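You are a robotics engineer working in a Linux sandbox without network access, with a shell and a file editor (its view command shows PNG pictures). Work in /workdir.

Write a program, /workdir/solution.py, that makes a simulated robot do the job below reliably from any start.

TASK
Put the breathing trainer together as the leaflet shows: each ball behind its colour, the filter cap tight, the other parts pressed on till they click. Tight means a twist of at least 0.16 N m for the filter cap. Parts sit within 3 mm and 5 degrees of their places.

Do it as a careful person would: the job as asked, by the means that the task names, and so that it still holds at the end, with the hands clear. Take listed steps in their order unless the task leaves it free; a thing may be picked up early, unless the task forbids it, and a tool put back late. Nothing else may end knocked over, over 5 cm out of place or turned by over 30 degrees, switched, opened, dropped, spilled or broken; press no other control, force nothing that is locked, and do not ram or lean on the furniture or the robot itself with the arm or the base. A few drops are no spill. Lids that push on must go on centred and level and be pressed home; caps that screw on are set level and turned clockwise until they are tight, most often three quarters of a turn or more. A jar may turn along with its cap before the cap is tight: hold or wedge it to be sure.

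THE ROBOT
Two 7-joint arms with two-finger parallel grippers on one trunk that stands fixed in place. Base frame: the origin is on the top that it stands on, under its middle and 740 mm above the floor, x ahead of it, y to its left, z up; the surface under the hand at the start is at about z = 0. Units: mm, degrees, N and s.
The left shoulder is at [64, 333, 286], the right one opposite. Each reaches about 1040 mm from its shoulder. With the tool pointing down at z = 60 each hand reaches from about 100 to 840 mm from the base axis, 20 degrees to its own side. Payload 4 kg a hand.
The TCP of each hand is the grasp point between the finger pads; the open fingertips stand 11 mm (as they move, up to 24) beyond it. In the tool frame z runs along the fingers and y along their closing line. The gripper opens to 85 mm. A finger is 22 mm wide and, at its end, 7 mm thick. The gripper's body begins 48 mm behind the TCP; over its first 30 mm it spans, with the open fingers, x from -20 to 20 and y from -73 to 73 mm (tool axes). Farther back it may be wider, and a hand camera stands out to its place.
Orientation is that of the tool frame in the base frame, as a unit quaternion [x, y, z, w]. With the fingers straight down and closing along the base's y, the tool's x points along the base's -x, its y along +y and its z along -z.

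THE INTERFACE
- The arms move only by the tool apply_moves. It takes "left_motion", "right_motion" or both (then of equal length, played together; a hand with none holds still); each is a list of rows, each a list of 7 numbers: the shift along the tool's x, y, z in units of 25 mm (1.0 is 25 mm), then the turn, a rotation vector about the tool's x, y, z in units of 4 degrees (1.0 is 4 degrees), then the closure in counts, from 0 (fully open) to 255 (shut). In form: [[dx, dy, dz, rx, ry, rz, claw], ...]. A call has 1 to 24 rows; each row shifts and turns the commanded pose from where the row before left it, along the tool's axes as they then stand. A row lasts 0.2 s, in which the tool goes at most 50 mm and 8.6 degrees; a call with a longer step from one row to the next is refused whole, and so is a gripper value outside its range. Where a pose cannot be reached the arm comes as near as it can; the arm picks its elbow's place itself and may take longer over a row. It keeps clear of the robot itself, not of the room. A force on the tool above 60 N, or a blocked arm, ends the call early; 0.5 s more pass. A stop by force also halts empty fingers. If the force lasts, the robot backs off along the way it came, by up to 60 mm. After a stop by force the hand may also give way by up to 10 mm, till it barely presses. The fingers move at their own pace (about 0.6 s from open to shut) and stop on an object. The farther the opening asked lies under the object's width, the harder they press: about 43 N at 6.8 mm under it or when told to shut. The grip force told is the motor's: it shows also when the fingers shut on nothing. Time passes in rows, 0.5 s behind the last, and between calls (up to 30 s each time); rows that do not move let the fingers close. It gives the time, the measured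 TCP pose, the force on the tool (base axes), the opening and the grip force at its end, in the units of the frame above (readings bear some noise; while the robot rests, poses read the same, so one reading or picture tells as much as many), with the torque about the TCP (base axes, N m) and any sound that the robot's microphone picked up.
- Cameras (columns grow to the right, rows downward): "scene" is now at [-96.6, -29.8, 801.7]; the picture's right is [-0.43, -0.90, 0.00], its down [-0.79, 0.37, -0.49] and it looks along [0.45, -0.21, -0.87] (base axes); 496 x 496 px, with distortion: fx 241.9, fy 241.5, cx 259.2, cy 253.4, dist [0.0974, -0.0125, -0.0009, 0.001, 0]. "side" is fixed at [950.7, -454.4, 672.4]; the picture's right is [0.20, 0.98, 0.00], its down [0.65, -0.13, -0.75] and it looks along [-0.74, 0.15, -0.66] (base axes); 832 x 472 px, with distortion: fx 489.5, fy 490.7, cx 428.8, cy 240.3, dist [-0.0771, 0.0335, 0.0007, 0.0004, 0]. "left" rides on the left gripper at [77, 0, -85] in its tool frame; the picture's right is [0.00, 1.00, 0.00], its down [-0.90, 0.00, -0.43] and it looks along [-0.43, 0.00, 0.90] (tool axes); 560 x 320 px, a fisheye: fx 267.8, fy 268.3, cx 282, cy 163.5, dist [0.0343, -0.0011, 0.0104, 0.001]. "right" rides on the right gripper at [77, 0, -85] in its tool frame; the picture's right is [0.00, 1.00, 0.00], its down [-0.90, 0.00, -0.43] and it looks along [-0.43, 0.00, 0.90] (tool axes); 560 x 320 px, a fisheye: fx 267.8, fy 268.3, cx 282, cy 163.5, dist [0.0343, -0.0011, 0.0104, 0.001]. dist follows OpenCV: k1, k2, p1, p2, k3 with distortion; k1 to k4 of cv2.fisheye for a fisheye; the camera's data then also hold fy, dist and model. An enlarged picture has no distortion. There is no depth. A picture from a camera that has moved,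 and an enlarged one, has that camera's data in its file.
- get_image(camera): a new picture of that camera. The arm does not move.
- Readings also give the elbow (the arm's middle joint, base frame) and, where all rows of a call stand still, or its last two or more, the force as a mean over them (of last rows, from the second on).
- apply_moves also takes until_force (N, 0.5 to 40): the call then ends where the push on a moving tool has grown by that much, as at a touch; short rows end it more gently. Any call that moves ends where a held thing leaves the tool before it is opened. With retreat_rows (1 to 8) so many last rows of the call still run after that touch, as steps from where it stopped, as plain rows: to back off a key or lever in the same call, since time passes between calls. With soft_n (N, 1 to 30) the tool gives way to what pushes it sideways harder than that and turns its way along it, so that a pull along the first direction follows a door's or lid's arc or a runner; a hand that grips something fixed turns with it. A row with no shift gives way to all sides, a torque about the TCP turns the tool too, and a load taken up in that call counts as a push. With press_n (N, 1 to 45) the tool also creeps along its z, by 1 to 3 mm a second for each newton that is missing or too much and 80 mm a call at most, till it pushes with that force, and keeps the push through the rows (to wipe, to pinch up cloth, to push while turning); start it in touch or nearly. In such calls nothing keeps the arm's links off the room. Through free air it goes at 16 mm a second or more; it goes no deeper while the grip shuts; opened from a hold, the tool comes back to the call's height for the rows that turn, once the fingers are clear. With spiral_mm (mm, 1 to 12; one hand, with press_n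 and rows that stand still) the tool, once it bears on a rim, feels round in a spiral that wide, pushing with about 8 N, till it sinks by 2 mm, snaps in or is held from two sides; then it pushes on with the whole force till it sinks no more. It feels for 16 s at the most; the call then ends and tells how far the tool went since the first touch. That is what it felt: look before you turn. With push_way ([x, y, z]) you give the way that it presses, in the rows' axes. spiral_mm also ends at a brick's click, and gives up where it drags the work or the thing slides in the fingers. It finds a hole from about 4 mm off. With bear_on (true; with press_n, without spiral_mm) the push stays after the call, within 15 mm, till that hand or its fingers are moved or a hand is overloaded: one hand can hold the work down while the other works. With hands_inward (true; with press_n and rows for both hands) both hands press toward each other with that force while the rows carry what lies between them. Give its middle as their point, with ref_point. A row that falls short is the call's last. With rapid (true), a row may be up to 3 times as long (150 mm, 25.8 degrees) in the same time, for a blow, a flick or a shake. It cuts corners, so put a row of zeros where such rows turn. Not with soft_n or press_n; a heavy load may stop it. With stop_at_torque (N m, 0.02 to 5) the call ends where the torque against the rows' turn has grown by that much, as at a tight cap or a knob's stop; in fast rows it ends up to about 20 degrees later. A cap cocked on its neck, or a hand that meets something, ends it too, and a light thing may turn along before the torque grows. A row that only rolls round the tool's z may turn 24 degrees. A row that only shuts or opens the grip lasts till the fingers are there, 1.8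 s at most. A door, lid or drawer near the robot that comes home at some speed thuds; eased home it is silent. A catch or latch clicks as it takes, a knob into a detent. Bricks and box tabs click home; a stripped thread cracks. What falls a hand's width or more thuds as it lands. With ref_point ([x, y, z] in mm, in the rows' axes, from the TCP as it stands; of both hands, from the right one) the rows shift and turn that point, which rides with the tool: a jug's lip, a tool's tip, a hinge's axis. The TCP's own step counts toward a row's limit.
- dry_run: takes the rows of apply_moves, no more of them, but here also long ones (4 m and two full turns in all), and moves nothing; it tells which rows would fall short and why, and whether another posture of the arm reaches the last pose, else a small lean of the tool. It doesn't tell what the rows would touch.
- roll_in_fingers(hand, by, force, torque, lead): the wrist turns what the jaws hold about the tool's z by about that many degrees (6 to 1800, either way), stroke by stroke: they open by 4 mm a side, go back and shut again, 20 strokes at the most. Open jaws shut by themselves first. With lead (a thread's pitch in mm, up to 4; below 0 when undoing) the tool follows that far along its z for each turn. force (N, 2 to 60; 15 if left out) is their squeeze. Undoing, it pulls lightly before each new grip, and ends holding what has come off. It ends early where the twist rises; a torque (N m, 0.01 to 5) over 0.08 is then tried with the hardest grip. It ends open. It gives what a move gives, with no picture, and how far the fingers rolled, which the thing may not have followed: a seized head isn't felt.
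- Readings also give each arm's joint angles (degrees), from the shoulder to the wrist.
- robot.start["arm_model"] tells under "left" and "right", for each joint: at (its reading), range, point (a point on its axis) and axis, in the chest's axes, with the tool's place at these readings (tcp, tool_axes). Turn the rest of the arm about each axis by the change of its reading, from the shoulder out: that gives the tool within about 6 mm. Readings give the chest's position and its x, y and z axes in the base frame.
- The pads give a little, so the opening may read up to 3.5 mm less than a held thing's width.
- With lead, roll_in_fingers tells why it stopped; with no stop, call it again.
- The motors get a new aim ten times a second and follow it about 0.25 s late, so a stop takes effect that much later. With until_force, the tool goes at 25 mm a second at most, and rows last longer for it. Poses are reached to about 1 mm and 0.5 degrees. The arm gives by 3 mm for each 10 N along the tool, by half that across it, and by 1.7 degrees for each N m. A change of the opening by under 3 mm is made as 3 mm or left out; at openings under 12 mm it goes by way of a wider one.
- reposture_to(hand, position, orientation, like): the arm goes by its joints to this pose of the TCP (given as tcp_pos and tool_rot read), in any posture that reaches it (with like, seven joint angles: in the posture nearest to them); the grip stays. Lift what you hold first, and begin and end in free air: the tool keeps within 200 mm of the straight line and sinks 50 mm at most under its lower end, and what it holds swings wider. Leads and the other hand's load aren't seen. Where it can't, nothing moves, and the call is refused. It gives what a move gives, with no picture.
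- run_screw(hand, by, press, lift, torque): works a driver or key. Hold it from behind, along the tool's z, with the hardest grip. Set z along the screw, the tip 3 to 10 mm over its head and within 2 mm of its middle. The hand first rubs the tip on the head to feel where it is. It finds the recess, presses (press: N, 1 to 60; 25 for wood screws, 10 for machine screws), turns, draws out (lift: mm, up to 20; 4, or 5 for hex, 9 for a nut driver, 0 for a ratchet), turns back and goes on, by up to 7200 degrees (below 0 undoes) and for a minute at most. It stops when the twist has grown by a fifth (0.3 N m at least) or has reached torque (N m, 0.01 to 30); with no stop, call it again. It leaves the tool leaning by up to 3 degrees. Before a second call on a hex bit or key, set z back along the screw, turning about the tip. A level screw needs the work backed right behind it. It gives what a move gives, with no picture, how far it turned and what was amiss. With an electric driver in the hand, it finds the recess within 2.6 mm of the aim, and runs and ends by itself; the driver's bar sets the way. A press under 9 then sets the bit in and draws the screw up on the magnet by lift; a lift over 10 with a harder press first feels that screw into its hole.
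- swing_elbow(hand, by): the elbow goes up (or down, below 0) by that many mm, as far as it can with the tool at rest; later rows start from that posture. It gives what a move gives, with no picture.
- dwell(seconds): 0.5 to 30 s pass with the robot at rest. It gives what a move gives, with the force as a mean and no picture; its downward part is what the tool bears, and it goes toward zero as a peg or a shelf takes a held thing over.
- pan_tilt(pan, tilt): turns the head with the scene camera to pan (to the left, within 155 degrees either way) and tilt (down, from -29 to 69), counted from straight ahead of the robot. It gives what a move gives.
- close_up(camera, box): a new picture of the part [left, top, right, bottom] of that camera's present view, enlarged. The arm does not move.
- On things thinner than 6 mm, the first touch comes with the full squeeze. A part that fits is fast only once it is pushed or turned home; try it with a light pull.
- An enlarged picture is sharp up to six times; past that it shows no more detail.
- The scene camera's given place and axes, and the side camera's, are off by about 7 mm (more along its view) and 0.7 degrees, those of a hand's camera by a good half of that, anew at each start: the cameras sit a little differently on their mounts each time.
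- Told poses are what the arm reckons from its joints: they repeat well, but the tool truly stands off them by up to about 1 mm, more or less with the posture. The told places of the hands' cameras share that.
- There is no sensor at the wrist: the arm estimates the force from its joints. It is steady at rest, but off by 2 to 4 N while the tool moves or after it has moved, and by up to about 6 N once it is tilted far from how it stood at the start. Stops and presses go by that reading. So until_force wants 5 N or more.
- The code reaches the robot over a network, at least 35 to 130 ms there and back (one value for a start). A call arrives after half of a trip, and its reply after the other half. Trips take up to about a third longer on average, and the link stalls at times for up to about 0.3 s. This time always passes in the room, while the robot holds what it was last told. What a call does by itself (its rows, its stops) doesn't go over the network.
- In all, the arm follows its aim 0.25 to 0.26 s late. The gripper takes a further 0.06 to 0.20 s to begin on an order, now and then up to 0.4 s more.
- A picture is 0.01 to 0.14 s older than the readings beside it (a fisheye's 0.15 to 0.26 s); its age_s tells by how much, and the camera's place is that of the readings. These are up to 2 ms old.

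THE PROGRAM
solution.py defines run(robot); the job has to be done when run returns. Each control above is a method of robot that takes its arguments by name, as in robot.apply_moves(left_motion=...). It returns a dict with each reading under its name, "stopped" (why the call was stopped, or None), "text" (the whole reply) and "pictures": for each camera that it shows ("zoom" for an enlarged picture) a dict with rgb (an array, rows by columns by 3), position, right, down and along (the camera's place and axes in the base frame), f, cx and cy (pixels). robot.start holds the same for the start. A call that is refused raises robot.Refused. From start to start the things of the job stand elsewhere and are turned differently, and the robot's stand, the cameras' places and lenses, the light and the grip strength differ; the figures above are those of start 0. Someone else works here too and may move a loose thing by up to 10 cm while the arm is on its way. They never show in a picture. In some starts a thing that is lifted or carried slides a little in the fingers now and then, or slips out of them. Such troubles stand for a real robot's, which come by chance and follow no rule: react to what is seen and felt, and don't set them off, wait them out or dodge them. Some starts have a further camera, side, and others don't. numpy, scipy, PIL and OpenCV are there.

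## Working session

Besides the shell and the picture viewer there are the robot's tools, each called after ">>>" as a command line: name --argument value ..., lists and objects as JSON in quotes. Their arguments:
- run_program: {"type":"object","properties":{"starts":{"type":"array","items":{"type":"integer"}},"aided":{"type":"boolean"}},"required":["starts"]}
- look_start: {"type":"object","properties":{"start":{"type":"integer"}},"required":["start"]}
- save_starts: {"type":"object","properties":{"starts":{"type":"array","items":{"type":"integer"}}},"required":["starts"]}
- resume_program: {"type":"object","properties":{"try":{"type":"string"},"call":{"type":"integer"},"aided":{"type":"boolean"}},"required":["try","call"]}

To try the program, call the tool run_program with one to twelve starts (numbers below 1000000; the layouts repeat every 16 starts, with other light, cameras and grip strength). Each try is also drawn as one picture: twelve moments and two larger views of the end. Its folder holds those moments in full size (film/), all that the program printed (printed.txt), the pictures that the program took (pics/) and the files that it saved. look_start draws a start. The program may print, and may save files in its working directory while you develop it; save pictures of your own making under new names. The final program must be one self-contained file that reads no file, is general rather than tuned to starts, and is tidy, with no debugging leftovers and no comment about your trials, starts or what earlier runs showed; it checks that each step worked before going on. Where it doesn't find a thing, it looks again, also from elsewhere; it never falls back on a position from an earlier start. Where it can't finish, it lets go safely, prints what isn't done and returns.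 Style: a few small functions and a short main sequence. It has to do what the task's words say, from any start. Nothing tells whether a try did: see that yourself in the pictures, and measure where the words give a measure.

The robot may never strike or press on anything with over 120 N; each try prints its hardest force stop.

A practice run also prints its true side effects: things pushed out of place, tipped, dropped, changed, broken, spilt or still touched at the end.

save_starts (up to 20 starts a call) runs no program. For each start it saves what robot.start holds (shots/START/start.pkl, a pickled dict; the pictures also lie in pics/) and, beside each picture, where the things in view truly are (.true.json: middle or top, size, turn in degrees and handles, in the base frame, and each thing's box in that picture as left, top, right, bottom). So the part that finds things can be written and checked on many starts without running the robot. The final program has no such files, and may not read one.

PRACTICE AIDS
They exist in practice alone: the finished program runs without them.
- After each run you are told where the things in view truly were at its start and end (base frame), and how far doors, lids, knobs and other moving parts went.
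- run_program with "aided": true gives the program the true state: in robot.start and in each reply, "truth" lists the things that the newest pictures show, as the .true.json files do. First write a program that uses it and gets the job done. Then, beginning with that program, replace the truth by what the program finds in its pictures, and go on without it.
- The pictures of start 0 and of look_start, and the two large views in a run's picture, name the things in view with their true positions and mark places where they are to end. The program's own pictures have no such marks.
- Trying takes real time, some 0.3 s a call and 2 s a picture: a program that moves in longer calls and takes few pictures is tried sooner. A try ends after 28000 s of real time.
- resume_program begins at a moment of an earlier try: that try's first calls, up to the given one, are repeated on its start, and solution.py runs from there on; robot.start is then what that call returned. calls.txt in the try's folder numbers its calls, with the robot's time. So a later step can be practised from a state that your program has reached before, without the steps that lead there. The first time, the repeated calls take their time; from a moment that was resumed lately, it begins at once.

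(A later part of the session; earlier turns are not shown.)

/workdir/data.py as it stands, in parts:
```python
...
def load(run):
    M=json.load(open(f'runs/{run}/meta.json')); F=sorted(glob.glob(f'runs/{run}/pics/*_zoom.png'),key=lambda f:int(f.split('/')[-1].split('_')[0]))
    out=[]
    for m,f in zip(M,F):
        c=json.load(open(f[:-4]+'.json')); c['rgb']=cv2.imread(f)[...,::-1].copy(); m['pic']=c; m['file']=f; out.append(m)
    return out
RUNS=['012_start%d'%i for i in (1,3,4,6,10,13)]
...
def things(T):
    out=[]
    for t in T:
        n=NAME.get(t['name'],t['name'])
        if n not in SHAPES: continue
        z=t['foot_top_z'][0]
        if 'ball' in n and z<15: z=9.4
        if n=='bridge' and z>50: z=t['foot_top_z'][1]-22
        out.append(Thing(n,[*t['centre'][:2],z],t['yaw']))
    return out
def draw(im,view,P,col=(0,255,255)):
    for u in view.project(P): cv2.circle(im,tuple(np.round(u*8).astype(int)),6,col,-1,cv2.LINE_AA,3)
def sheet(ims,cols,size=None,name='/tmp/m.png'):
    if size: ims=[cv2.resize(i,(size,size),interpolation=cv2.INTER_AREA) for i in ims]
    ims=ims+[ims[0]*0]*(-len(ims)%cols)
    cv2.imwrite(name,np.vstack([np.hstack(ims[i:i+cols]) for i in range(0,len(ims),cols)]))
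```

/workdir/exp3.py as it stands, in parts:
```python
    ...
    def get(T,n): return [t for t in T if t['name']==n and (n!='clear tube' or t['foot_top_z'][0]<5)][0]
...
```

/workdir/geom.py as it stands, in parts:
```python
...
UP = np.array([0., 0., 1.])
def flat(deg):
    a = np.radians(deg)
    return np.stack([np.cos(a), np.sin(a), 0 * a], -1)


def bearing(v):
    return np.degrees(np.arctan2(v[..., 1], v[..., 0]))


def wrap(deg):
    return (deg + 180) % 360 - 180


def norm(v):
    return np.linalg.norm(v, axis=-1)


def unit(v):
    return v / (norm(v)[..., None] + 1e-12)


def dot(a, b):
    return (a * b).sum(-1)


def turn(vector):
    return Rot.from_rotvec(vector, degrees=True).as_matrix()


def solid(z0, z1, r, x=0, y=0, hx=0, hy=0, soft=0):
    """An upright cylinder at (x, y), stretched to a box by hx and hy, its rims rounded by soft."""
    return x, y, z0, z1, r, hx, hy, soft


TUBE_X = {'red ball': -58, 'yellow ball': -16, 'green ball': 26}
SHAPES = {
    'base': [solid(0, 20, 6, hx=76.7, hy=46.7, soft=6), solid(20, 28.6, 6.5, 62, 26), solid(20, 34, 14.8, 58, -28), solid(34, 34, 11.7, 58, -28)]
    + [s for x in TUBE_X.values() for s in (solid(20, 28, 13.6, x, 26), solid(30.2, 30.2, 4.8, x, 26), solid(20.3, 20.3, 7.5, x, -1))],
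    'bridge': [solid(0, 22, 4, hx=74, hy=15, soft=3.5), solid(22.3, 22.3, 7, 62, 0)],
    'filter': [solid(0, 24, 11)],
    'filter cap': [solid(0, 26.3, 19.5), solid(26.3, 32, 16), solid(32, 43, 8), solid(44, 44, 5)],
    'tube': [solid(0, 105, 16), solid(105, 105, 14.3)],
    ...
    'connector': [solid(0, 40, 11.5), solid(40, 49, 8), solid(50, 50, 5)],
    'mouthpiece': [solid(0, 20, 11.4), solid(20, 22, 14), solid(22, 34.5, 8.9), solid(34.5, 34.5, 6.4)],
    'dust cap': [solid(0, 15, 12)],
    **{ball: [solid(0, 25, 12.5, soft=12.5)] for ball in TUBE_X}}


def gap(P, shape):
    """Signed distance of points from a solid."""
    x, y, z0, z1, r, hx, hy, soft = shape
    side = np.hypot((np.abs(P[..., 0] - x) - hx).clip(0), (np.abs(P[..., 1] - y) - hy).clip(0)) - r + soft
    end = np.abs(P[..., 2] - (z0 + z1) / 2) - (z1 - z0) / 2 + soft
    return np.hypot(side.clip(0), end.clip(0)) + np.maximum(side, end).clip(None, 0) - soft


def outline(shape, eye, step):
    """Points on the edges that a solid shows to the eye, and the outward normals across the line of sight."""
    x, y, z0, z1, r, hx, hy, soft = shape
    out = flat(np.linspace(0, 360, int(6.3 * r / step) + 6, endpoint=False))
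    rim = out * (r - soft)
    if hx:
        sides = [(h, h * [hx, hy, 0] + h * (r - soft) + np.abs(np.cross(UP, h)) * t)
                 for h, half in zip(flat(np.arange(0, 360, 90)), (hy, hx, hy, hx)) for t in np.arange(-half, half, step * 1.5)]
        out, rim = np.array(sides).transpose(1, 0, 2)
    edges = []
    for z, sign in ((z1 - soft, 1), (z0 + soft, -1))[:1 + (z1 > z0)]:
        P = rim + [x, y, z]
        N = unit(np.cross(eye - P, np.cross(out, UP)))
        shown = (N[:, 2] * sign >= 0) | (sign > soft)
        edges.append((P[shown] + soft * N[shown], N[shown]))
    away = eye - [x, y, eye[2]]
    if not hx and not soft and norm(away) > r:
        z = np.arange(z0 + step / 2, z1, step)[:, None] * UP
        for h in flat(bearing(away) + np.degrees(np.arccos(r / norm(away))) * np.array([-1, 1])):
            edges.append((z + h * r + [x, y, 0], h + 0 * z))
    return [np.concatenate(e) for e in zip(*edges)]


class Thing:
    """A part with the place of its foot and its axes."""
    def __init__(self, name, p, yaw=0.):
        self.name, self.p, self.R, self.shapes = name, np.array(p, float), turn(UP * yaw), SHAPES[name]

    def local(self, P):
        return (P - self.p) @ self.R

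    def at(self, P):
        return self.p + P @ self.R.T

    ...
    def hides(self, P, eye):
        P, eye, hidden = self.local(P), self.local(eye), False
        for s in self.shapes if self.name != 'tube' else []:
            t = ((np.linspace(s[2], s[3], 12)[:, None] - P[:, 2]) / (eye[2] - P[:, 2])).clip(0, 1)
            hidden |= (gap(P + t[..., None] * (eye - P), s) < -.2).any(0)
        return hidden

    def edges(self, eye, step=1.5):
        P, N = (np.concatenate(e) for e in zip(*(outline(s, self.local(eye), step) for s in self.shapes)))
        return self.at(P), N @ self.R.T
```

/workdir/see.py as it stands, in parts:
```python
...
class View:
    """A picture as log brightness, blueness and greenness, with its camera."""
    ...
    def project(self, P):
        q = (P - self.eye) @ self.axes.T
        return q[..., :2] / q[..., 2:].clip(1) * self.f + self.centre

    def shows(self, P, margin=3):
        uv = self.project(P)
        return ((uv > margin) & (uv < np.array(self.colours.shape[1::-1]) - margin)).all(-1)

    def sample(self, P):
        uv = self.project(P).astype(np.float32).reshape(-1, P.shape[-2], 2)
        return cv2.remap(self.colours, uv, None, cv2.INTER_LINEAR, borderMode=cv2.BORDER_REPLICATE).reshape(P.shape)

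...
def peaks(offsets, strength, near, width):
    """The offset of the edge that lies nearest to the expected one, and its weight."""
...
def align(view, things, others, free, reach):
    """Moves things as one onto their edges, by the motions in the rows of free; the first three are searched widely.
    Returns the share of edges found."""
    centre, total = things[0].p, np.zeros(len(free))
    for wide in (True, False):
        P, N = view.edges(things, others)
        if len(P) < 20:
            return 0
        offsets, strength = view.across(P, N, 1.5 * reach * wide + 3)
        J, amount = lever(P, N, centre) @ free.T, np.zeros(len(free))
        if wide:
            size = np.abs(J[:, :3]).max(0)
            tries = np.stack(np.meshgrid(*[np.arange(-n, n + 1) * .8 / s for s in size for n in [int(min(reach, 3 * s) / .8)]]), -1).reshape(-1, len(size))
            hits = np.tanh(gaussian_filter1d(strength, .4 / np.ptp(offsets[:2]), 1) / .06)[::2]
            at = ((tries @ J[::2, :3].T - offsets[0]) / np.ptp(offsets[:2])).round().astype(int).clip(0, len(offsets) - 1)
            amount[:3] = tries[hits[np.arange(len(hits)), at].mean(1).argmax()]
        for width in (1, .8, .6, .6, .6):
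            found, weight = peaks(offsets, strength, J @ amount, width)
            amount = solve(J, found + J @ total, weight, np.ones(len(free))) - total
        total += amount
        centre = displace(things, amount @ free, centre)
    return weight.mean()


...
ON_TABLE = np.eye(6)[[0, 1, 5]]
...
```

View /tmp/m.png

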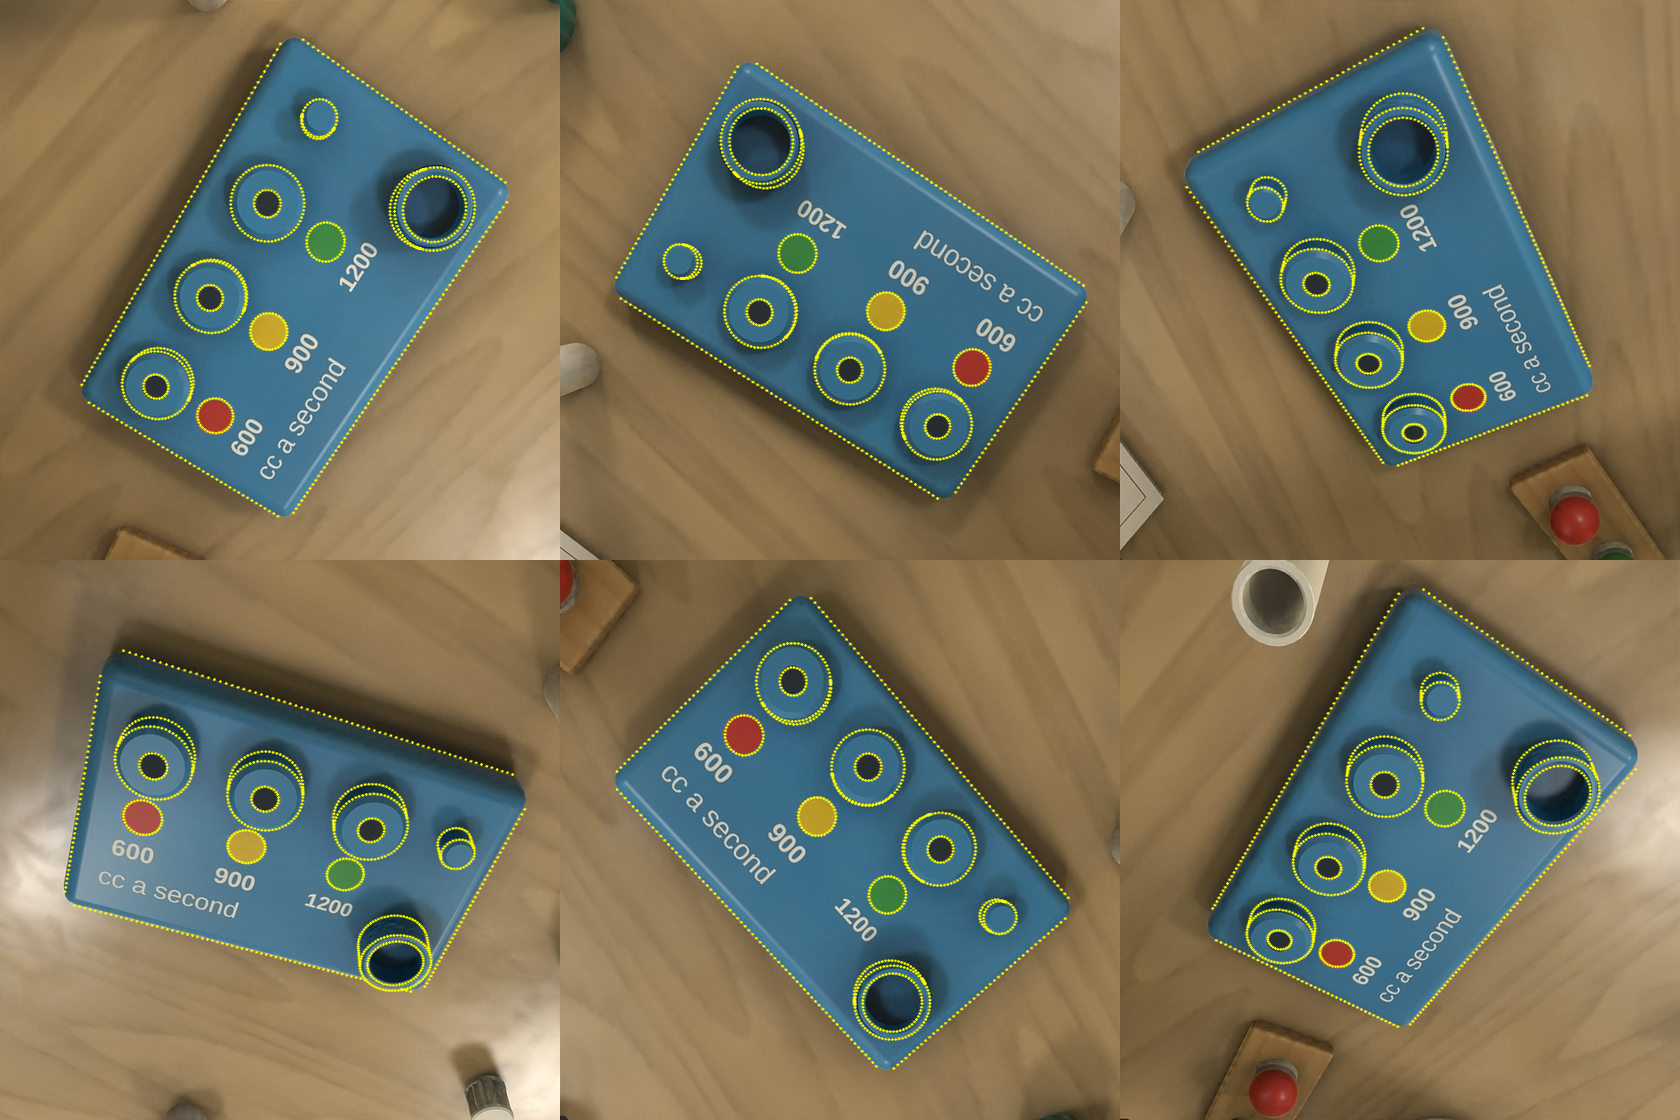

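```bash
cd /workdir && sed -i 's/self.local(eye), False/self.local(eye), np.zeros(len(P), bool)/' geom.py && python /tmp/t4.py
```

```text
filter 6 err max [0.73 0.84] q 0.52 0.67 free z -1.2 0.9
filter cap 7 err max [1.48 1.29] q 0.6 0.61 free z -0.3 0.5
tube 18 err max [2.09 0.88] q 0.51 0.6 free z 0.4 0.7
red ball 6 err max [1.18 1.59] q 0.49 0.71 free z 0.0 0.1
yellow ball 6 err max [0.82 0.81] q 0.52 0.64 free z 0.0 0.0
green ball 6 err max [1.43 1.15] q 0.55 0.7 free z 0.0 0.0
pipe 6 err max [0.55 0.71] q 0.61 0.78 free z 1.0 0.9
bridge 6 err max [1.66 0.64] q 0.74 0.83 free z 0.1 0.6
connector 6 err max [0.76 1.23] q 0.53 0.78 free z 1.4 1.3
mouthpiece 6 err max [1.79 0.76] q 0.54 0.61 free z 1.1 0.5
dust cap 6 err max [0.92 0.62] q 0.83 0.87 free z 0.2 0.5
filter (0, 0, 0, 24, 11, 0, 0, 0) dtop dbot dr [-0.2   1.29  0.01] w 0.83 rms 0.21
filter cap (0, 0, 0, 26.3, 19.5, 0, 0, 0) dtop dbot dr [-0.3   0.28 -0.07] w 0.7 rms 0.31
filter cap (0, 0, 26.3, 32, 16, 0, 0, 0) dtop dbot dr [-0.06  0.89  0.14] w 0.62 rms 0.37
filter cap (0, 0, 32, 43, 8, 0, 0, 0) dtop dbot dr [-0.01 -0.16  0.03] w 0.78 rms 0.28
filter cap (0, 0, 44, 44, 5, 0, 0, 0) dtop dbot dr [ 0.11  0.   -0.06] w 0.96 rms 0.11
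tube (0, 0, 0, 105, 16, 0, 0, 0) dtop dbot dr [ 0.11 -0.05  0.04] w 0.71 rms 0.24
tube (0, 0, 105, 105, 14.3, 0, 0, 0) dtop dbot dr [0.4  0.   0.01] w 0.6 rms 0.45
red ball (0, 0, 0, 25, 12.5, 0, 0, 12.5) dtop dbot dr [-0.02  0.16 -0.16] w 0.89 rms 0.11
yellow ball (0, 0, 0, 25, 12.5, 0, 0, 12.5) dtop dbot dr [-0.03  0.13 -0.21] w 0.87 rms 0.09
green ball (0, 0, 0, 25, 12.5, 0, 0, 12.5) dtop dbot dr [ 0.16  0.05 -0.21] w 0.88 rms 0.15
pipe (0, 0, 0, 105, 9.5, 0, 0, 0) dtop dbot dr [0.38 0.05 0.07] w 0.88 rms 0.18
pipe (0, 0, 105, 105, 7, 0, 0, 0) dtop dbot dr [-0.11  0.   -0.06] w 0.93 rms 0.14
bridge (0, 0, 0, 22, 4, 74, 15, 3.5) dtop dbot dr [ 0.02 -0.07 -0.21 -0.11] w 0.95 rms 0.13
bridge (62, 0, 22.3, 22.3, 7, 0, 0, 0) dtop dbot dr [0.11 0.04 0.2 ] w 0.86 rms 0.13
connector (0, 0, 0, 40, 11.5, 0, 0, 0) dtop dbot dr [ 0.05 -0.2   0.08] w 0.91 rms 0.16
connector (0, 0, 40, 49, 8, 0, 0, 0) dtop dbot dr [0.13 0.01 0.07] w 0.74 rms 0.26
connector (0, 0, 50, 50, 5, 0, 0, 0) dtop dbot dr [ 0.14  0.   -0.11] w 0.94 rms 0.1
mouthpiece (0, 0, 0, 20, 11.4, 0, 0, 0) dtop dbot dr [0.   0.14 0.17] w 0.93 rms 0.09
mouthpiece (0, 0, 20, 22, 14, 0, 0, 0) dtop dbot dr [0.16 1.48 0.14] w 0.81 rms 0.2
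mouthpiece (0, 0, 22, 34.5, 8.9, 0, 0, 0) dtop dbot dr [-0.27 -0.41 -0.11] w 0.47 rms 0.53
mouthpiece (0, 0, 34.5, 34.5, 6.4, 0, 0, 0) dtop dbot dr [ 0.33  0.   -0.02] w 0.91 rms 0.14
dust cap (0, 0, 0, 15, 12, 0, 0, 0) dtop dbot dr [ 0.   -0.03  0.01] w 0.93 rms 0.16
```

View /tmp/m.png

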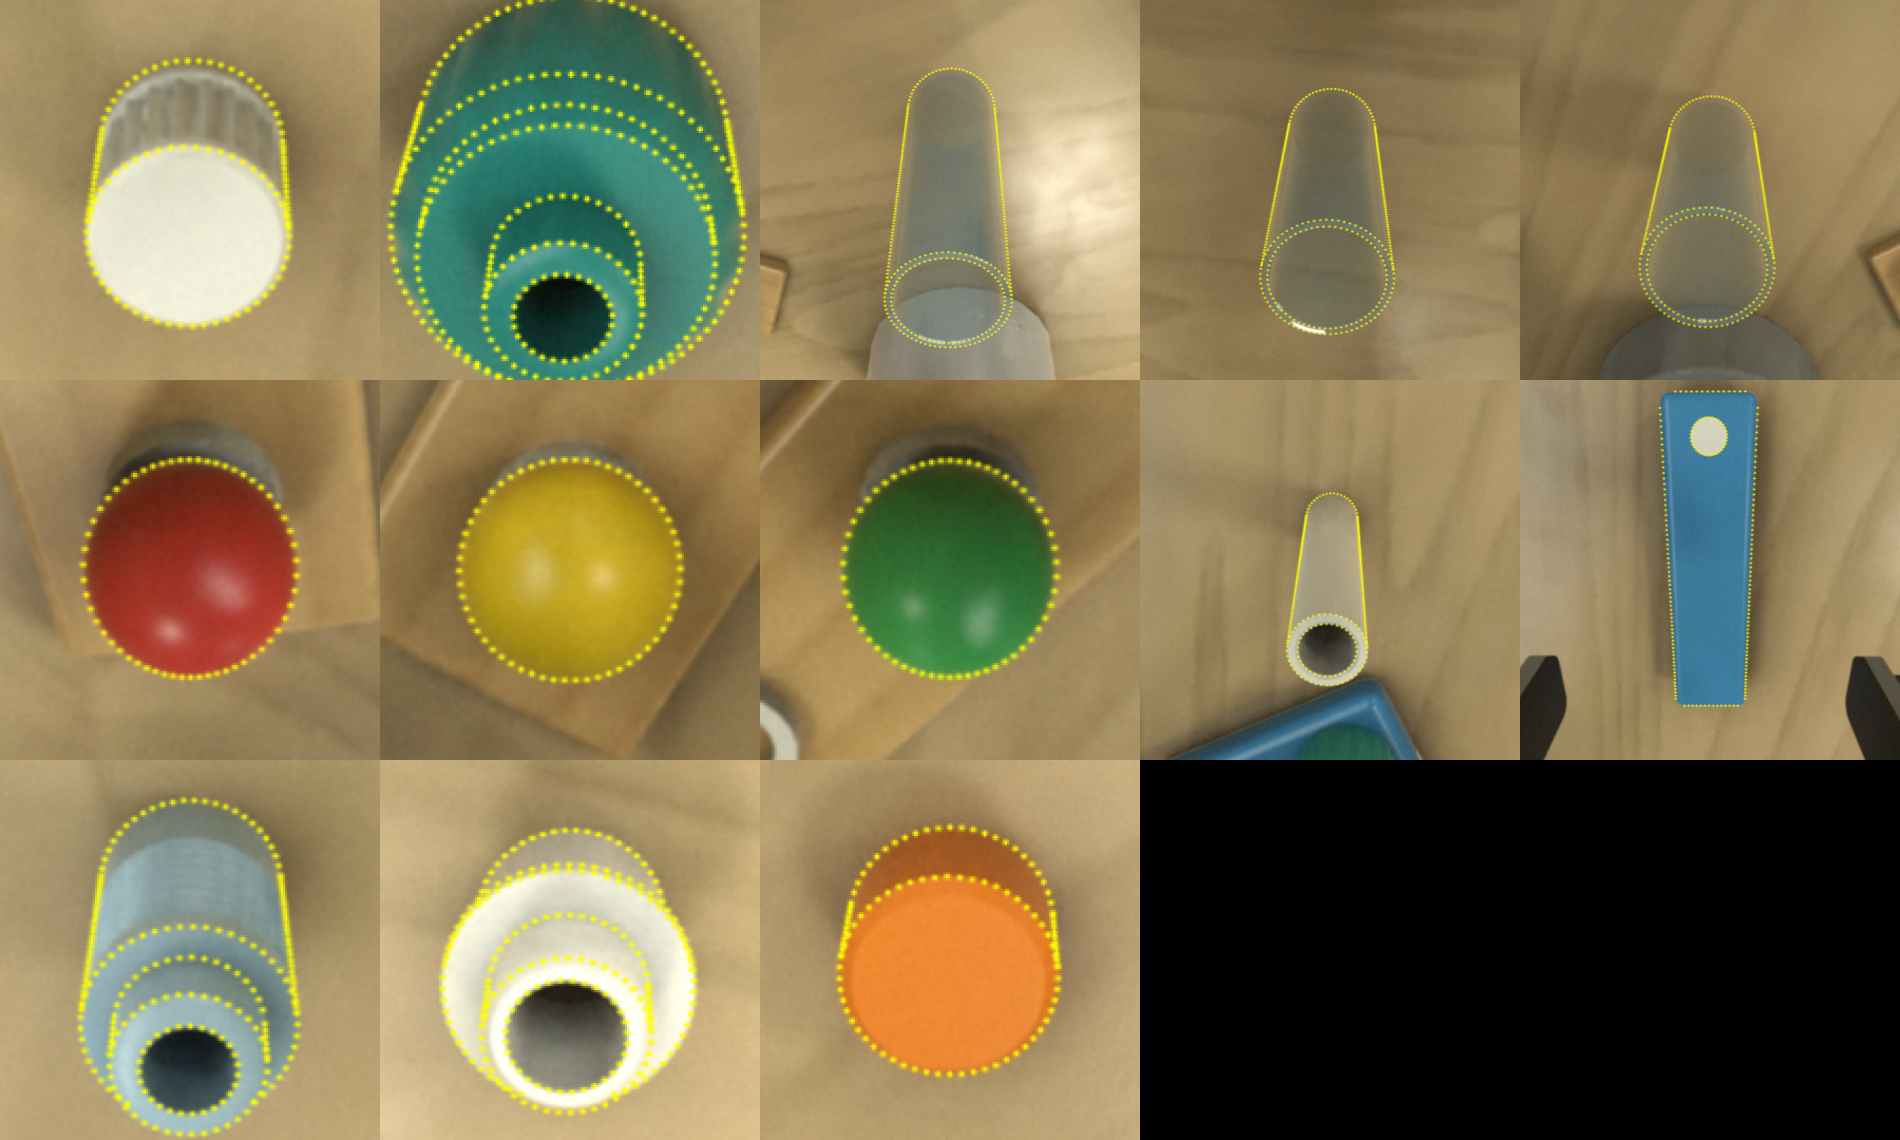

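```bash
cd /workdir && python - <<'E'
s=open('geom.py').read()
s=s.replace("        edges.append((P[shown] + soft * N[shown], N[shown]))\n","""        P, N = (P + soft * N)[shown], N[shown]
        edges.append((P, unit(N - unit(eye - P) * dot(N, unit(eye - P))[:, None])))
""")
s=s.replace("solid(0, 24, 11)","solid(1, 23.8, 11)").replace("solid(0, 26.3, 19.5), solid(26.3, 32, 16)","solid(0, 26, 19.4), solid(26, 32, 16.1)")
s=s.replace("solid(0, 25, 12.5, soft=12.5)","solid(.15, 24.85, 12.35, soft=12.35)").replace("solid(0, 20, 11.4), solid(20, 22, 14)","solid(0, 21, 11.5), solid(21, 22, 14.1)").replace("solid(22.3, 22.3, 7, 62, 0)","solid(22.3, 22.3, 7.2, 62, 0)")
open('geom.py','w').write(s)
E
cat > /tmp/t5.py <<'E'
import sys,time; sys.path.insert(0,'/workdir')
from see import *; from data import *
np.set_printoptions(precision=2,suppress=True,linewidth=220)
M=pickle.load(open('/tmp/mounts.pkl','rb'))
res={}
for run in RUNS:
    D=load(run)
    for d in D:
        if d['tag']!='survey' and not d['tag'].startswith('hover'): continue
        v=View(d['pic'],np.array(d['R']),M[run]); T=things(d['truth'])
        for b in T:
            if b.p[2]>15 or (b.name=='base' and d['tag']!='survey'): continue
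            P,N=b.edges(v.eye)
            if not v.shows(P).all(): continue
            q=align(v,[b],[],ON_TABLE[:2]*5,2)
            P,N=outline(b.shapes[0],b.local(v.eye),1.5); P,N=b.at(P),N@b.R.T; k=~b.hides(P,v.eye);P,N=P[k],N[k]
            i,o=np.median(v.sample(P[None]-2*N)[0],0),np.median(v.sample(P[None]+4*N)[0],0)
            res.setdefault(b.name,[]).append([*i,*(i-o),*o,q])
for n,r in res.items():
    r=np.array(r); print(n,len(r)); 
    for p in (0,10,50,90,100): print('   ',p,np.percentile(r,p,0))
E
python /tmp/t5.py
```

```text
red ball 26
    0 [ 1.97 -1.39 -0.37 -0.51 -0.95 -0.45  2.24 -0.72  0.03  0.35]
    10 [ 2.02 -1.38 -0.36 -0.41 -0.88 -0.44  2.28 -0.67  0.04  0.38]
    50 [ 2.18 -1.29 -0.31 -0.28 -0.73 -0.38  2.46 -0.57  0.08  0.45]
    90 [ 2.24 -1.21 -0.26 -0.2  -0.65 -0.35  2.59 -0.35  0.1   0.95]
    100 [ 2.25 -1.15 -0.24 -0.16 -0.58 -0.31  2.68 -0.32  0.11  0.98]
filter 21
    0 [ 2.65 -0.22  0.    0.1   0.11 -0.08  2.36 -0.59  0.03  0.53]
    10 [ 2.66 -0.22  0.02  0.18  0.25 -0.05  2.39 -0.54  0.04  0.63]
    50 [ 2.74 -0.17  0.04  0.28  0.35 -0.04  2.48 -0.51  0.07  0.76]
    90 [ 2.82 -0.08  0.04  0.31  0.38 -0.02  2.59 -0.38  0.09  0.81]
    100 [ 2.84 -0.    0.05  0.32  0.45  0.01  2.64 -0.33  0.1   0.83]
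mouthpiece 19
    0 [ 2.28 -0.33  0.01 -0.18  0.07 -0.05  2.33 -0.59  0.03  0.36]
    10 [ 2.37 -0.32  0.03 -0.13  0.12 -0.04  2.34 -0.58  0.04  0.43]
    50 [ 2.55 -0.28  0.05  0.1   0.25 -0.03  2.48 -0.49  0.07  0.6 ]
    90 [ 2.69 -0.15  0.05  0.2   0.33 -0.    2.57 -0.41  0.09  0.68]
    100 [ 2.73 -0.13  0.06  0.22  0.36  0.01  2.62 -0.35  0.1   0.7 ]
dust cap 20
    0 [ 2.27 -1.64  0.03 -0.18 -1.09 -0.01  2.36 -0.58  0.04  0.48]
    10 [ 2.35 -1.56  0.08 -0.12 -1.03  0.03  2.4  -0.55  0.05  0.58]
    50 [ 2.44 -1.48  0.17 -0.05 -0.94  0.1   2.5  -0.52  0.07  0.73]
    90 [ 2.51 -1.14  0.21 -0.03 -0.78  0.13  2.57 -0.41  0.08  0.89]
    100 [ 2.55 -0.98  0.28  0.13 -0.59  0.2   2.61 -0.36  0.09  0.91]
base 9
    0 [ 2.25  0.32  0.09 -0.1   0.76  0.03  2.25 -0.49  0.05  0.48]
    10 [ 2.28  0.36  0.09 -0.06  0.79  0.05  2.29 -0.47  0.05  0.49]
    50 [ 2.32  0.57  0.12 -0.03  1.03  0.06  2.36 -0.43  0.06  0.56]
    90 [ 2.4   0.66  0.14  0.    1.08  0.07  2.44 -0.39  0.07  0.59]
    100 [ 2.45  0.68  0.14  0.02  1.08  0.07  2.48 -0.35  0.08  0.62]
yellow ball 20
    0 [ 2.22 -1.76  0.05 -0.27 -1.19 -0.01  2.25 -0.72  0.01  0.32]
    10 [ 2.25 -1.63  0.51 -0.26 -1.17  0.41  2.33 -0.7   0.03  0.36]
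    50 [ 2.34 -1.54  0.54 -0.11 -0.94  0.48  2.45 -0.61  0.09  0.42]
    90 [ 2.39 -1.38  0.6  -0.04 -0.86  0.5   2.6  -0.3   0.11  0.94]
    100 [ 2.4  -0.23  0.65  0.02  0.03  0.57  2.65 -0.22  0.13  0.96]
green ball 37
    0 [ 2.03 -0.29  0.54 -0.52  0.05  0.43  2.23 -0.72  0.    0.34]
    10 [ 2.05 -0.22  0.56 -0.46  0.15  0.48  2.27 -0.68  0.04  0.4 ]
    50 [ 2.22 -0.16  0.6  -0.24  0.42  0.53  2.48 -0.58  0.09  0.72]
    90 [ 2.27 -0.04  0.66 -0.18  0.56  0.57  2.65 -0.33  0.11  0.95]
    100 [ 2.28 -0.01  0.7  -0.14  0.65  0.59  2.77 -0.14  0.13  0.98]
tube 47
    0 [ 2.33 -0.47  0.04 -0.11  0.02 -0.04  2.3  -0.58  0.03  0.28]
    10 [ 2.39 -0.41  0.05 -0.06  0.08 -0.01  2.36 -0.57  0.05  0.36]
    50 [ 2.46 -0.36  0.08 -0.    0.13 -0.    2.46 -0.49  0.08  0.53]
    90 [ 2.53 -0.29  0.09  0.04  0.2   0.01  2.56 -0.42  0.1   0.64]
    100 [ 2.65 -0.17  0.09  0.08  0.29  0.01  2.74 -0.21  0.11  0.74]
pipe 16
    0 [ 2.5  -0.33  0.03  0.01  0.15 -0.05  2.36 -0.6   0.05  0.56]
    10 [ 2.55 -0.31  0.03  0.03  0.17 -0.04  2.39 -0.55  0.05  0.63]
    50 [ 2.6  -0.25  0.05  0.14  0.22 -0.03  2.47 -0.49  0.08  0.79]
    90 [ 2.7  -0.22  0.06  0.22  0.31 -0.01  2.6  -0.42  0.09  0.83]
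    100 [ 2.75 -0.11  0.06  0.24  0.33 -0.01  2.67 -0.38  0.1   0.84]
bridge 14
    0 [ 2.31  0.31  0.09 -0.03  0.83  0.01  2.22 -0.55  0.05  0.23]
    10 [ 2.33  0.41  0.1  -0.02  0.9   0.03  2.32 -0.55  0.06  0.31]
    50 [ 2.41  0.68  0.14  0.03  1.18  0.07  2.36 -0.51  0.08  0.48]
    90 [ 2.49  0.74  0.17  0.09  1.24  0.09  2.49 -0.42  0.09  0.77]
    100 [ 2.51  0.76  0.17  0.13  1.24  0.09  2.52 -0.37  0.1   0.9 ]
filter cap 20
    0 [ 2.19 -0.52  0.08 -0.55 -0.    0.    2.34 -0.53  0.02  0.1 ]
    10 [ 2.22  0.13  0.29 -0.25  0.31  0.24  2.37 -0.52  0.05  0.28]
    50 [ 2.3   0.35  0.34 -0.14  0.81  0.27  2.46 -0.45  0.08  0.38]
    90 [ 2.42  0.47  0.38 -0.1   0.92  0.3   2.56 -0.31  0.1   0.65]
    100 [ 2.43  0.51  0.4   0.06  0.96  0.31  2.76 -0.17  0.1   0.66]
connector 21
    0 [ 2.36 -0.    0.04 -0.21  0.32 -0.03  2.41 -0.55  0.03  0.55]
    10 [ 2.43  0.02  0.04 -0.16  0.35 -0.02  2.43 -0.52  0.05  0.56]
    50 [ 2.49  0.09  0.06  0.    0.56 -0.01  2.53 -0.45  0.07  0.68]
    90 [ 2.58  0.15  0.07  0.05  0.62  0.    2.61 -0.35  0.09  0.84]
    100 [ 2.59  0.17  0.08  0.09  0.64  0.01  2.64 -0.33  0.1   0.88]
```

```bash
cd /workdir && python - <<'E'
s=open('geom.py').read()
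s=s.replace("    'dust cap': [solid(0, 15, 12)],\n","    'dust cap': [solid(0, 15, 12)],\n    'leaflet': [solid(-1, 0, 2, 0, 162, hx=208, hy=160)],\n")
s=s.replace("self.name, self.p, self.R, self.shapes = name, np.array(p, float), turn(UP * yaw), SHAPES[name]","self.name, self.p, self.shapes = name, np.array(p, float), SHAPES[name]\n        self.R = turn(UP * yaw) @ turn([55 * (name == 'leaflet'), 0, 0])")
open('geom.py','w').write(s)
s=open('data.py').read()
s=s.replace("        out.append(Thing(n,[*t['centre'][:2],z],t['yaw']))","        out.append(Thing(n,np.array([*t['centre'][:2],z])-(n=='leaflet')*97*flat(t['yaw']+90),t['yaw']))")
open('data.py','w').write(s)
E
cat > /tmp/t6.py <<'E'
import sys,time; sys.path.insert(0,'/workdir')
from see import *; from data import *
M=pickle.load(open('/tmp/mounts.pkl','rb')); ims=[]
for run in RUNS[:4]:
    D=load(run)
    for d in (D[0],D[12]):
        v=View(d['pic'],np.array(d['R']),M[run]*(d['tag']!='scene')); T=things(d['truth'])
        im=d['pic']['rgb'][...,::-1].copy()
        for t in T:
            if t.name in('leaflet','base'): draw(im,v,t.edges(v.eye,4)[0])
        ims.append(im)
sheet(ims,4,480)
E
python /tmp/t6.py
```

```text
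(no output)
```

View /tmp/m.png

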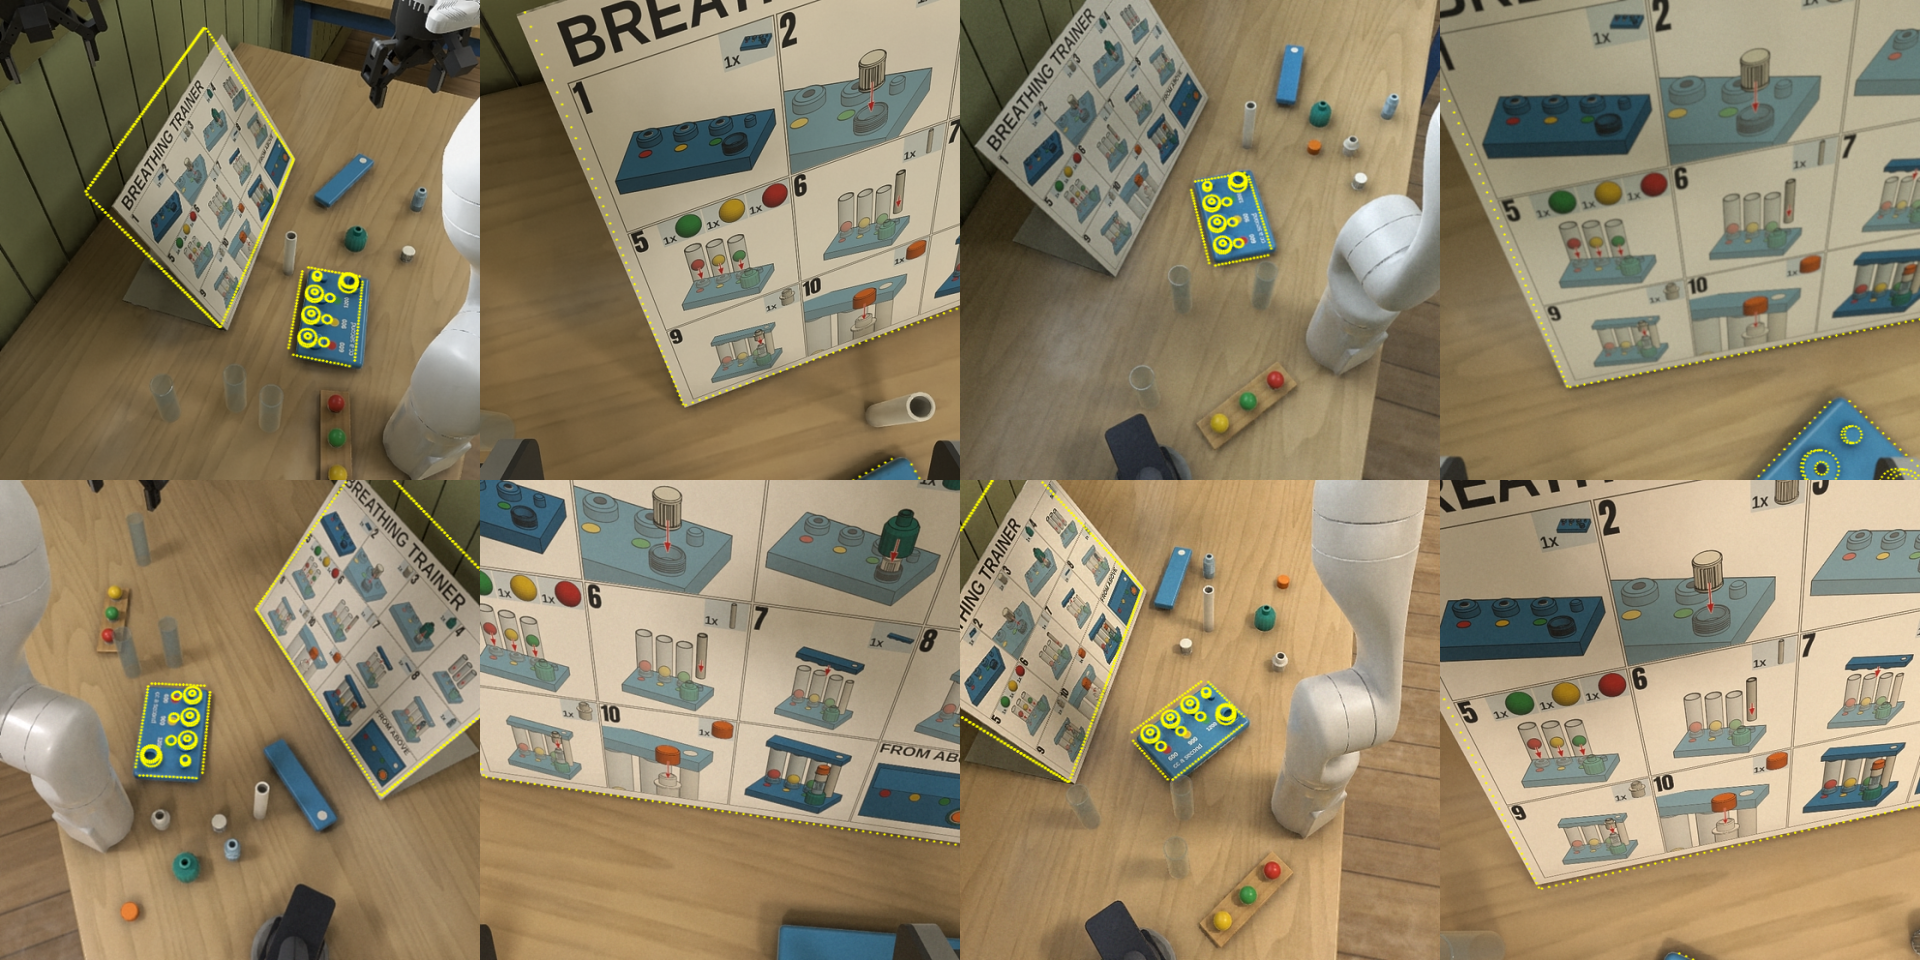

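```bash
cd /workdir && python - <<'E'
s=open('geom.py').read()
s=s.replace("solid(-1, 0, 2, 0, 162, hx=208, hy=160)","solid(-1, 0, 2, 0, 148.5, hx=208, hy=146.5)").replace("55 * (name","63 * (name")
s=s.replace("def gap(P","""TINTS = {  # brightness, blueness and greenness against the table
    'base': (0, 1, .06), 'bridge': (0, 1.1, .07), 'filter': (.25, .33, -.04), 'filter cap': (-.14, .8, .27), 'tube': (0, .13, 0),
    'pipe': (.14, .22, -.03), 'connector': (0, .55, 0), 'mouthpiece': (.12, .25, -.03), 'dust cap': (-.05, -.95, .1),
    'leaflet': (.2, .25, 0), 'red ball': (-.28, -.75, -.38), 'yellow ball': (-.1, -1, .48), 'green ball': (-.24, .4, .53)}
REST_Z = 9.4


def gap(P""",1)
open('geom.py','w').write(s)
s=open('see.py').read()
s=s.replace("""        for width in (1, .8, .6, .6, .6):
            found, weight = peaks(offsets, strength, J @ amount, width)""","""        for width in (1.6, 1.3, 1, 1, 1):
            found, weight = peaks(offsets, strength, J @ amount, width * max(.6, 3 * np.ptp(offsets[:2])))""")
s+='''

def likeness(view, name, P, N, shifts, step):
    """How well the colours inside and outside the edges suit a part, for each shift of the edges."""
    tint = np.array(TINTS[name])
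    inside, outside = (view.sample(shifts[:, None] + P + side * step * N) for side in (-.6, .6))
    contrast, shown = inside - outside, view.shows(shifts[:, None] + P)
    hits = np.tanh(contrast @ tint / (tint @ tint) * 2) + np.tanh(norm(contrast) / .3) / 2
    off = norm(np.median(inside, 1)[:, 1:] - WOOD - tint[1:]) / (.25 + .15 * norm(tint))
    return (hits * shown).mean(1) * np.exp(-off ** 4)


WOOD = np.array([-.5, .07])


def candidates(view, name, near, radius, others=(), count=4):
    """The likeliest places of a part that stands within radius of near, each with its score."""
    shape = SHAPES[name][0]
    step = np.clip(shape[5] / 16, 3, 10)
    ticks = np.arange(-radius, radius + 1, step)
    grid = np.stack(np.meshgrid(near[0] + ticks, near[1] + ticks, REST_Z * (name in TUBE_X)), -1).reshape(-1, 3)
    grid = grid[view.shows(grid)]
    middle = grid + UP * shape[3] * .7
    if name != 'leaflet':
        keep = norm(view.sample(middle[:, None])[:, 0, 1:] - WOOD - TINTS[name][1:]) < .4 + .2 * norm(np.array(TINTS[name]))
        for thing in others:
            keep &= (thing.gap(middle) > 5) & ~thing.hides(middle, view.eye)
        grid = grid[keep]
    tiles, best = np.unique(grid // (step * 20), axis=0, return_inverse=True)[1].ravel(), np.zeros((len(grid), 2))
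    for tile in np.unique(tiles):
        here = np.flatnonzero(tiles == tile)
        for yaw in np.arange(0, 360, np.degrees(step * 1.5 / shape[5])) if shape[5] else [0]:
            thing = Thing(name, grid[here].mean(0), yaw)
            if thing.local(view.eye)[2] > 100:
                P, N = thing.edges(view.eye, step * 1.5)
                shown = ~thing.hides(P, view.eye)
                score = likeness(view, name, P[shown], N[shown], grid[here] - thing.p, step)
                better = score > best[here, 0]
                best[here[better]] = np.c_[score, yaw + 0 * score][better]
    found = []
    while len(found) < count and len(grid) and best[:, 0].max() > .2:
        i = best[:, 0].argmax()
        found.append((best[i, 0], Thing(name, grid[i], best[i, 1])))
        best[norm(grid - grid[i]) < 6 * step] = 0
    return found
'''
s=s.replace("""        uv = self.project(P).astype(np.float32).reshape(-1, P.shape[-2], 2)
        return cv2.remap(self.colours, uv, None, cv2.INTER_LINEAR, borderMode=cv2.BORDER_REPLICATE).reshape(P.shape)""","""        uv = np.resize(self.project(P).astype(np.float32), (P.size // 3000 + 1, 1000, 2))
        return cv2.remap(self.colours, uv, None, cv2.INTER_LINEAR, borderMode=cv2.BORDER_REPLICATE).ravel()[:P.size].reshape(P.shape)""")
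s=s.replace("view.sample(middle[:, None])[:, 0, 1:]","view.sample(middle)[:, 1:]")
open('see.py','w').write(s)
E
cat > /tmp/t7.py <<'E'
import sys,time; sys.path.insert(0,'/workdir')
from see import *; from data import *
np.set_printoptions(precision=2,suppress=True,linewidth=220)
M=pickle.load(open('/tmp/mounts.pkl','rb'))
res={}; tm={}
for run in RUNS:
    D=load(run); d=D[0]; v=View(d['pic']); T={t.name:t for t in things(D[1]['truth']+d['truth'])}
    for n in ('base','leaflet'):
        t0=time.time(); C=candidates(v,n,(350,0),600); print(run,n,round(time.time()-t0,1),[(round(s,2),(t.p-T[n].p)[:2].round(),round(wrap(bearing(t.R[:,0])-bearing(T[n].R[:,0])))) for s,t in C[:3]])
    L=T['leaflet']
    for k,d in enumerate(D):
        if d['tag']!='survey': continue
        v=View(d['pic'],np.array(d['R']),M[run]); T=things(d['truth'])
        for n in TINTS:
            if n in('base','leaflet'): continue
            t0=time.time(); C=candidates(v,n,v.eye,500,[L]); tm[n]=tm.get(n,0)+time.time()-t0
            true=[t for t in T if t.name==n and v.shows(t.edges(v.eye)[0]).all()]
            for s,t in C:
                q=align(v,[t],[],(ON_TABLE if n=='bridge' else ON_TABLE[:2])*5,4); o=min(T,key=lambda u:norm(u.p-t.p)) if T else t; e=norm(o.p-t.p) if T else 999
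                ok=o.name==n and e<5
                if ok and o in true: true.remove(o)
                res.setdefault(n,[]).append((ok,s,q,run[9:],k,o.name,round(e)))
            for t in true: print('  missed',run,k,n,t.p)
for n,r in res.items():
    g=np.array([x[1:3] for x in r if x[0]]); print(n,round(tm[n]/6,1),'s; true',len(g),'score',np.percentile(g[:,0],[0,10,50]),'q',np.percentile(g[:,1],[0,10,50]),'prod',np.percentile(g.prod(1),[0,10,50]))
    print('     false',[(round(float(x[1]),2),round(float(x[2]),2),*x[3:]) for x in sorted([x for x in r if not x[0]],key=lambda x:-x[1]*x[2])[:4]])
E
python /tmp/t7.py
```

```text
012_start1 base 25.8 [(np.float64(0.43), array([-12., -11.]), 5), (np.float64(0.39), array([ 40., -40.]), 166), (np.float64(0.37), array([26., -6.]), -33)]
012_start1 leaflet 11.0 [(np.float64(1.01), array([-18.,   1.]), 2), (np.float64(0.79), array([112., 121.]), -142), (np.float64(0.69), array([-108.,   81.]), 69)]
012_start3 base 40.6 [(np.float64(0.39), array([-52.,  -9.]), 144), (np.float64(0.36), array([34.,  1.]), -33), (np.float64(0.36), array([ 58., -23.]), 165)]
012_start3 leaflet 12.3 [(np.float64(0.89), array([20.,  2.]), -1), (np.float64(0.68), array([130.,  72.]), -137), (np.float64(0.6), array([-190.,   52.]), 70)]
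012_start4 base 31.5 [(np.float64(0.39), array([-5.,  3.]), 174), (np.float64(0.38), array([ 129., -289.]), -143), (np.float64(0.38), array([   9., -227.]), -148)]
012_start4 leaflet 13.1 [(np.float64(0.76), array([  4., -13.]), -1), (np.float64(0.73), array([144., -63.]), 128), (np.float64(0.67), array([ 64., -93.]), 149)]
  missed 012_start4 8 tube [362. 372.   0.]
  missed 012_start4 8 tube [312. 428.   0.]
  missed 012_start4 8 mouthpiece [ 92. 245.   0.]
  missed 012_start4 9 bridge [234.  81.   0.]
  missed 012_start4 9 dust cap [-41. 221.   0.]
012_start6 base 25.5 [(np.float64(0.49), array([-16.,  -4.]), 3), (np.float64(0.39), array([-45., -14.]), -142), (np.float64(0.38), array([13.,  5.]), 36)]
012_start6 leaflet 12.6 [(np.float64(0.78), array([117.,  83.]), -134), (np.float64(0.76), array([7., 3.]), -2), (np.float64(0.66), array([-183., -257.]), 176)]
  missed 012_start6 9 tube [  87. -119.    0.]
012_start10 base 35.4 [(np.float64(0.43), array([-21.,   1.]), 1), (np.float64(0.37), array([181.,  64.]), -133), (np.float64(0.36), array([-49., -13.]), -144)]
012_start10 leaflet 11.9 [(np.float64(0.94), array([-6.,  3.]), 2), (np.float64(0.64), array([134.,  93.]), -130), (np.float64(0.62), array([ 54., -57.]), -2)]
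  missed 012_start10 8 yellow ball [  -4.  -131.     9.4]
012_start13 base 26.3 [(np.float64(0.47), array([9., 4.]), 2), (np.float64(0.4), array([-20.,  14.]), 179), (np.float64(0.39), array([ 38., -15.]), -36)]
012_start13 leaflet 9.3 [(np.float64(0.85), array([146.,  74.]), -135), (np.float64(0.69), array([26.,  4.]), 1), (np.float64(0.68), array([-94.,  84.]), -131)]
bridge 11.2 s; true 5 score [1.02 1.02 1.03] q [0.29 0.29 0.42] prod [0.29 0.3  0.45]
     false [(0.88, 0.64, '3', 13, 'bridge', 26), (1.06, 0.52, '4', 9, 'bridge', 12), (0.88, 0.59, '13', 9, 'base', 32), (0.79, 0.65, '4', 11, 'bridge', 14)]
filter 2.2 s; true 18 score [0.38 0.75 1.22] q [0.7  0.76 0.87] prod [0.35 0.6  1.  ]
     false [(0.83, 0.52, '6', 13, 'connector', 2), (0.85, 0.47, '1', 8, 'pipe', 23), (0.81, 0.49, '4', 9, 'pipe', 27), (0.87, 0.45, '13', 8, 'pipe', 24)]
filter cap 1.3 s; true 14 score [0.48 0.63 0.78] q [0.34 0.37 0.48] prod [0.21 0.24 0.38]
     false [(0.65, 0.34, '4', 8, 'filter cap', 22), (0.47, 0.4, '1', 9, 'base', 92), (0.56, 0.31, '3', 14, 'filter cap', 12), (0.48, 0.36, '4', 9, 'filter cap', 14)]
tube 4.1 s; true 31 score [0.49 0.62 0.83] q [0.45 0.49 0.58] prod [0.23 0.32 0.47]
     false [(0.73, 0.44, '6', 8, 'tube', 23), (0.74, 0.39, '1', 8, 'pipe', 123), (0.62, 0.43, '10', 8, 'tube', 26), (0.76, 0.34, '6', 8, 'leaflet', 51)]
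pipe 3.8 s; true 11 score [0.64 0.78 0.94] q [0.72 0.75 0.81] prod [0.48 0.63 0.76]
     false [(1.13, 0.43, '4', 10, 'connector', 5), (0.87, 0.38, '6', 13, 'filter', 6), (0.42, 0.72, '13', 11, 'tube', 8), (0.55, 0.55, '13', 9, 'tube', 83)]
connector 2.0 s; true 11 score [0.7  0.85 0.98] q [0.67 0.69 0.75] prod [0.55 0.57 0.73]
     false [(0.52, 0.65, '10', 8, 'pipe', 28), (0.47, 0.7, '10', 13, 'pipe', 6), (0.5, 0.64, '3', 13, 'pipe', 18), (0.42, 0.63, '13', 8, 'pipe', 21)]
mouthpiece 4.1 s; true 13 score [0.45 0.51 0.73] q [0.48 0.57 0.68] prod [0.29 0.34 0.45]
     false [(0.67, 0.47, '10', 8, 'green ball', 12), (0.74, 0.42, '13', 8, 'green ball', 13), (0.66, 0.44, '3', 8, 'green ball', 12), (0.82, 0.34, '1', 14, 'filter', 6)]
dust cap 0.3 s; true 10 score [0.4  0.41 1.31] q [0.6  0.7  0.75] prod [0.28 0.3  0.97]
     false [(0.83, 0.6, '13', 9, 'yellow ball', 10), (0.91, 0.54, '6', 9, 'yellow ball', 10), (0.76, 0.64, '13', 10, 'yellow ball', 10), (0.68, 0.64, '3', 10, 'yellow ball', 10)]
red ball 0.2 s; true 19 score [0.69 1.26 1.39] q [0.55 0.6  0.69] prod [0.67 0.73 0.95]
     false [(0.38, 0.56, '4', 10, 'dust cap', 11), (0.27, 0.61, '3', 7, 'dust cap', 10), (0.23, 0.67, '3', 14, 'dust cap', 10), (0.22, 0.61, '6', 14, 'dust cap', 10)]
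yellow ball 0.2 s; true 15 score [0.81 0.99 1.36] q [0.49 0.51 0.58] prod [0.46 0.67 0.77]
     false [(0.73, 0.72, '3', 13, 'dust cap', 10), (0.71, 0.72, '13', 13, 'dust cap', 10), (0.58, 0.78, '10', 14, 'dust cap', 10), (0.75, 0.59, '1', 7, 'dust cap', 10)]
green ball 0.3 s; true 18 score [0.63 1.07 1.3 ] q [0.46 0.51 0.62] prod [0.53 0.65 0.78]
     false [(0.69, 0.92, '1', 7, 'green ball', 5), (0.22, 0.52, '4', 8, 'filter cap', 23)]
```

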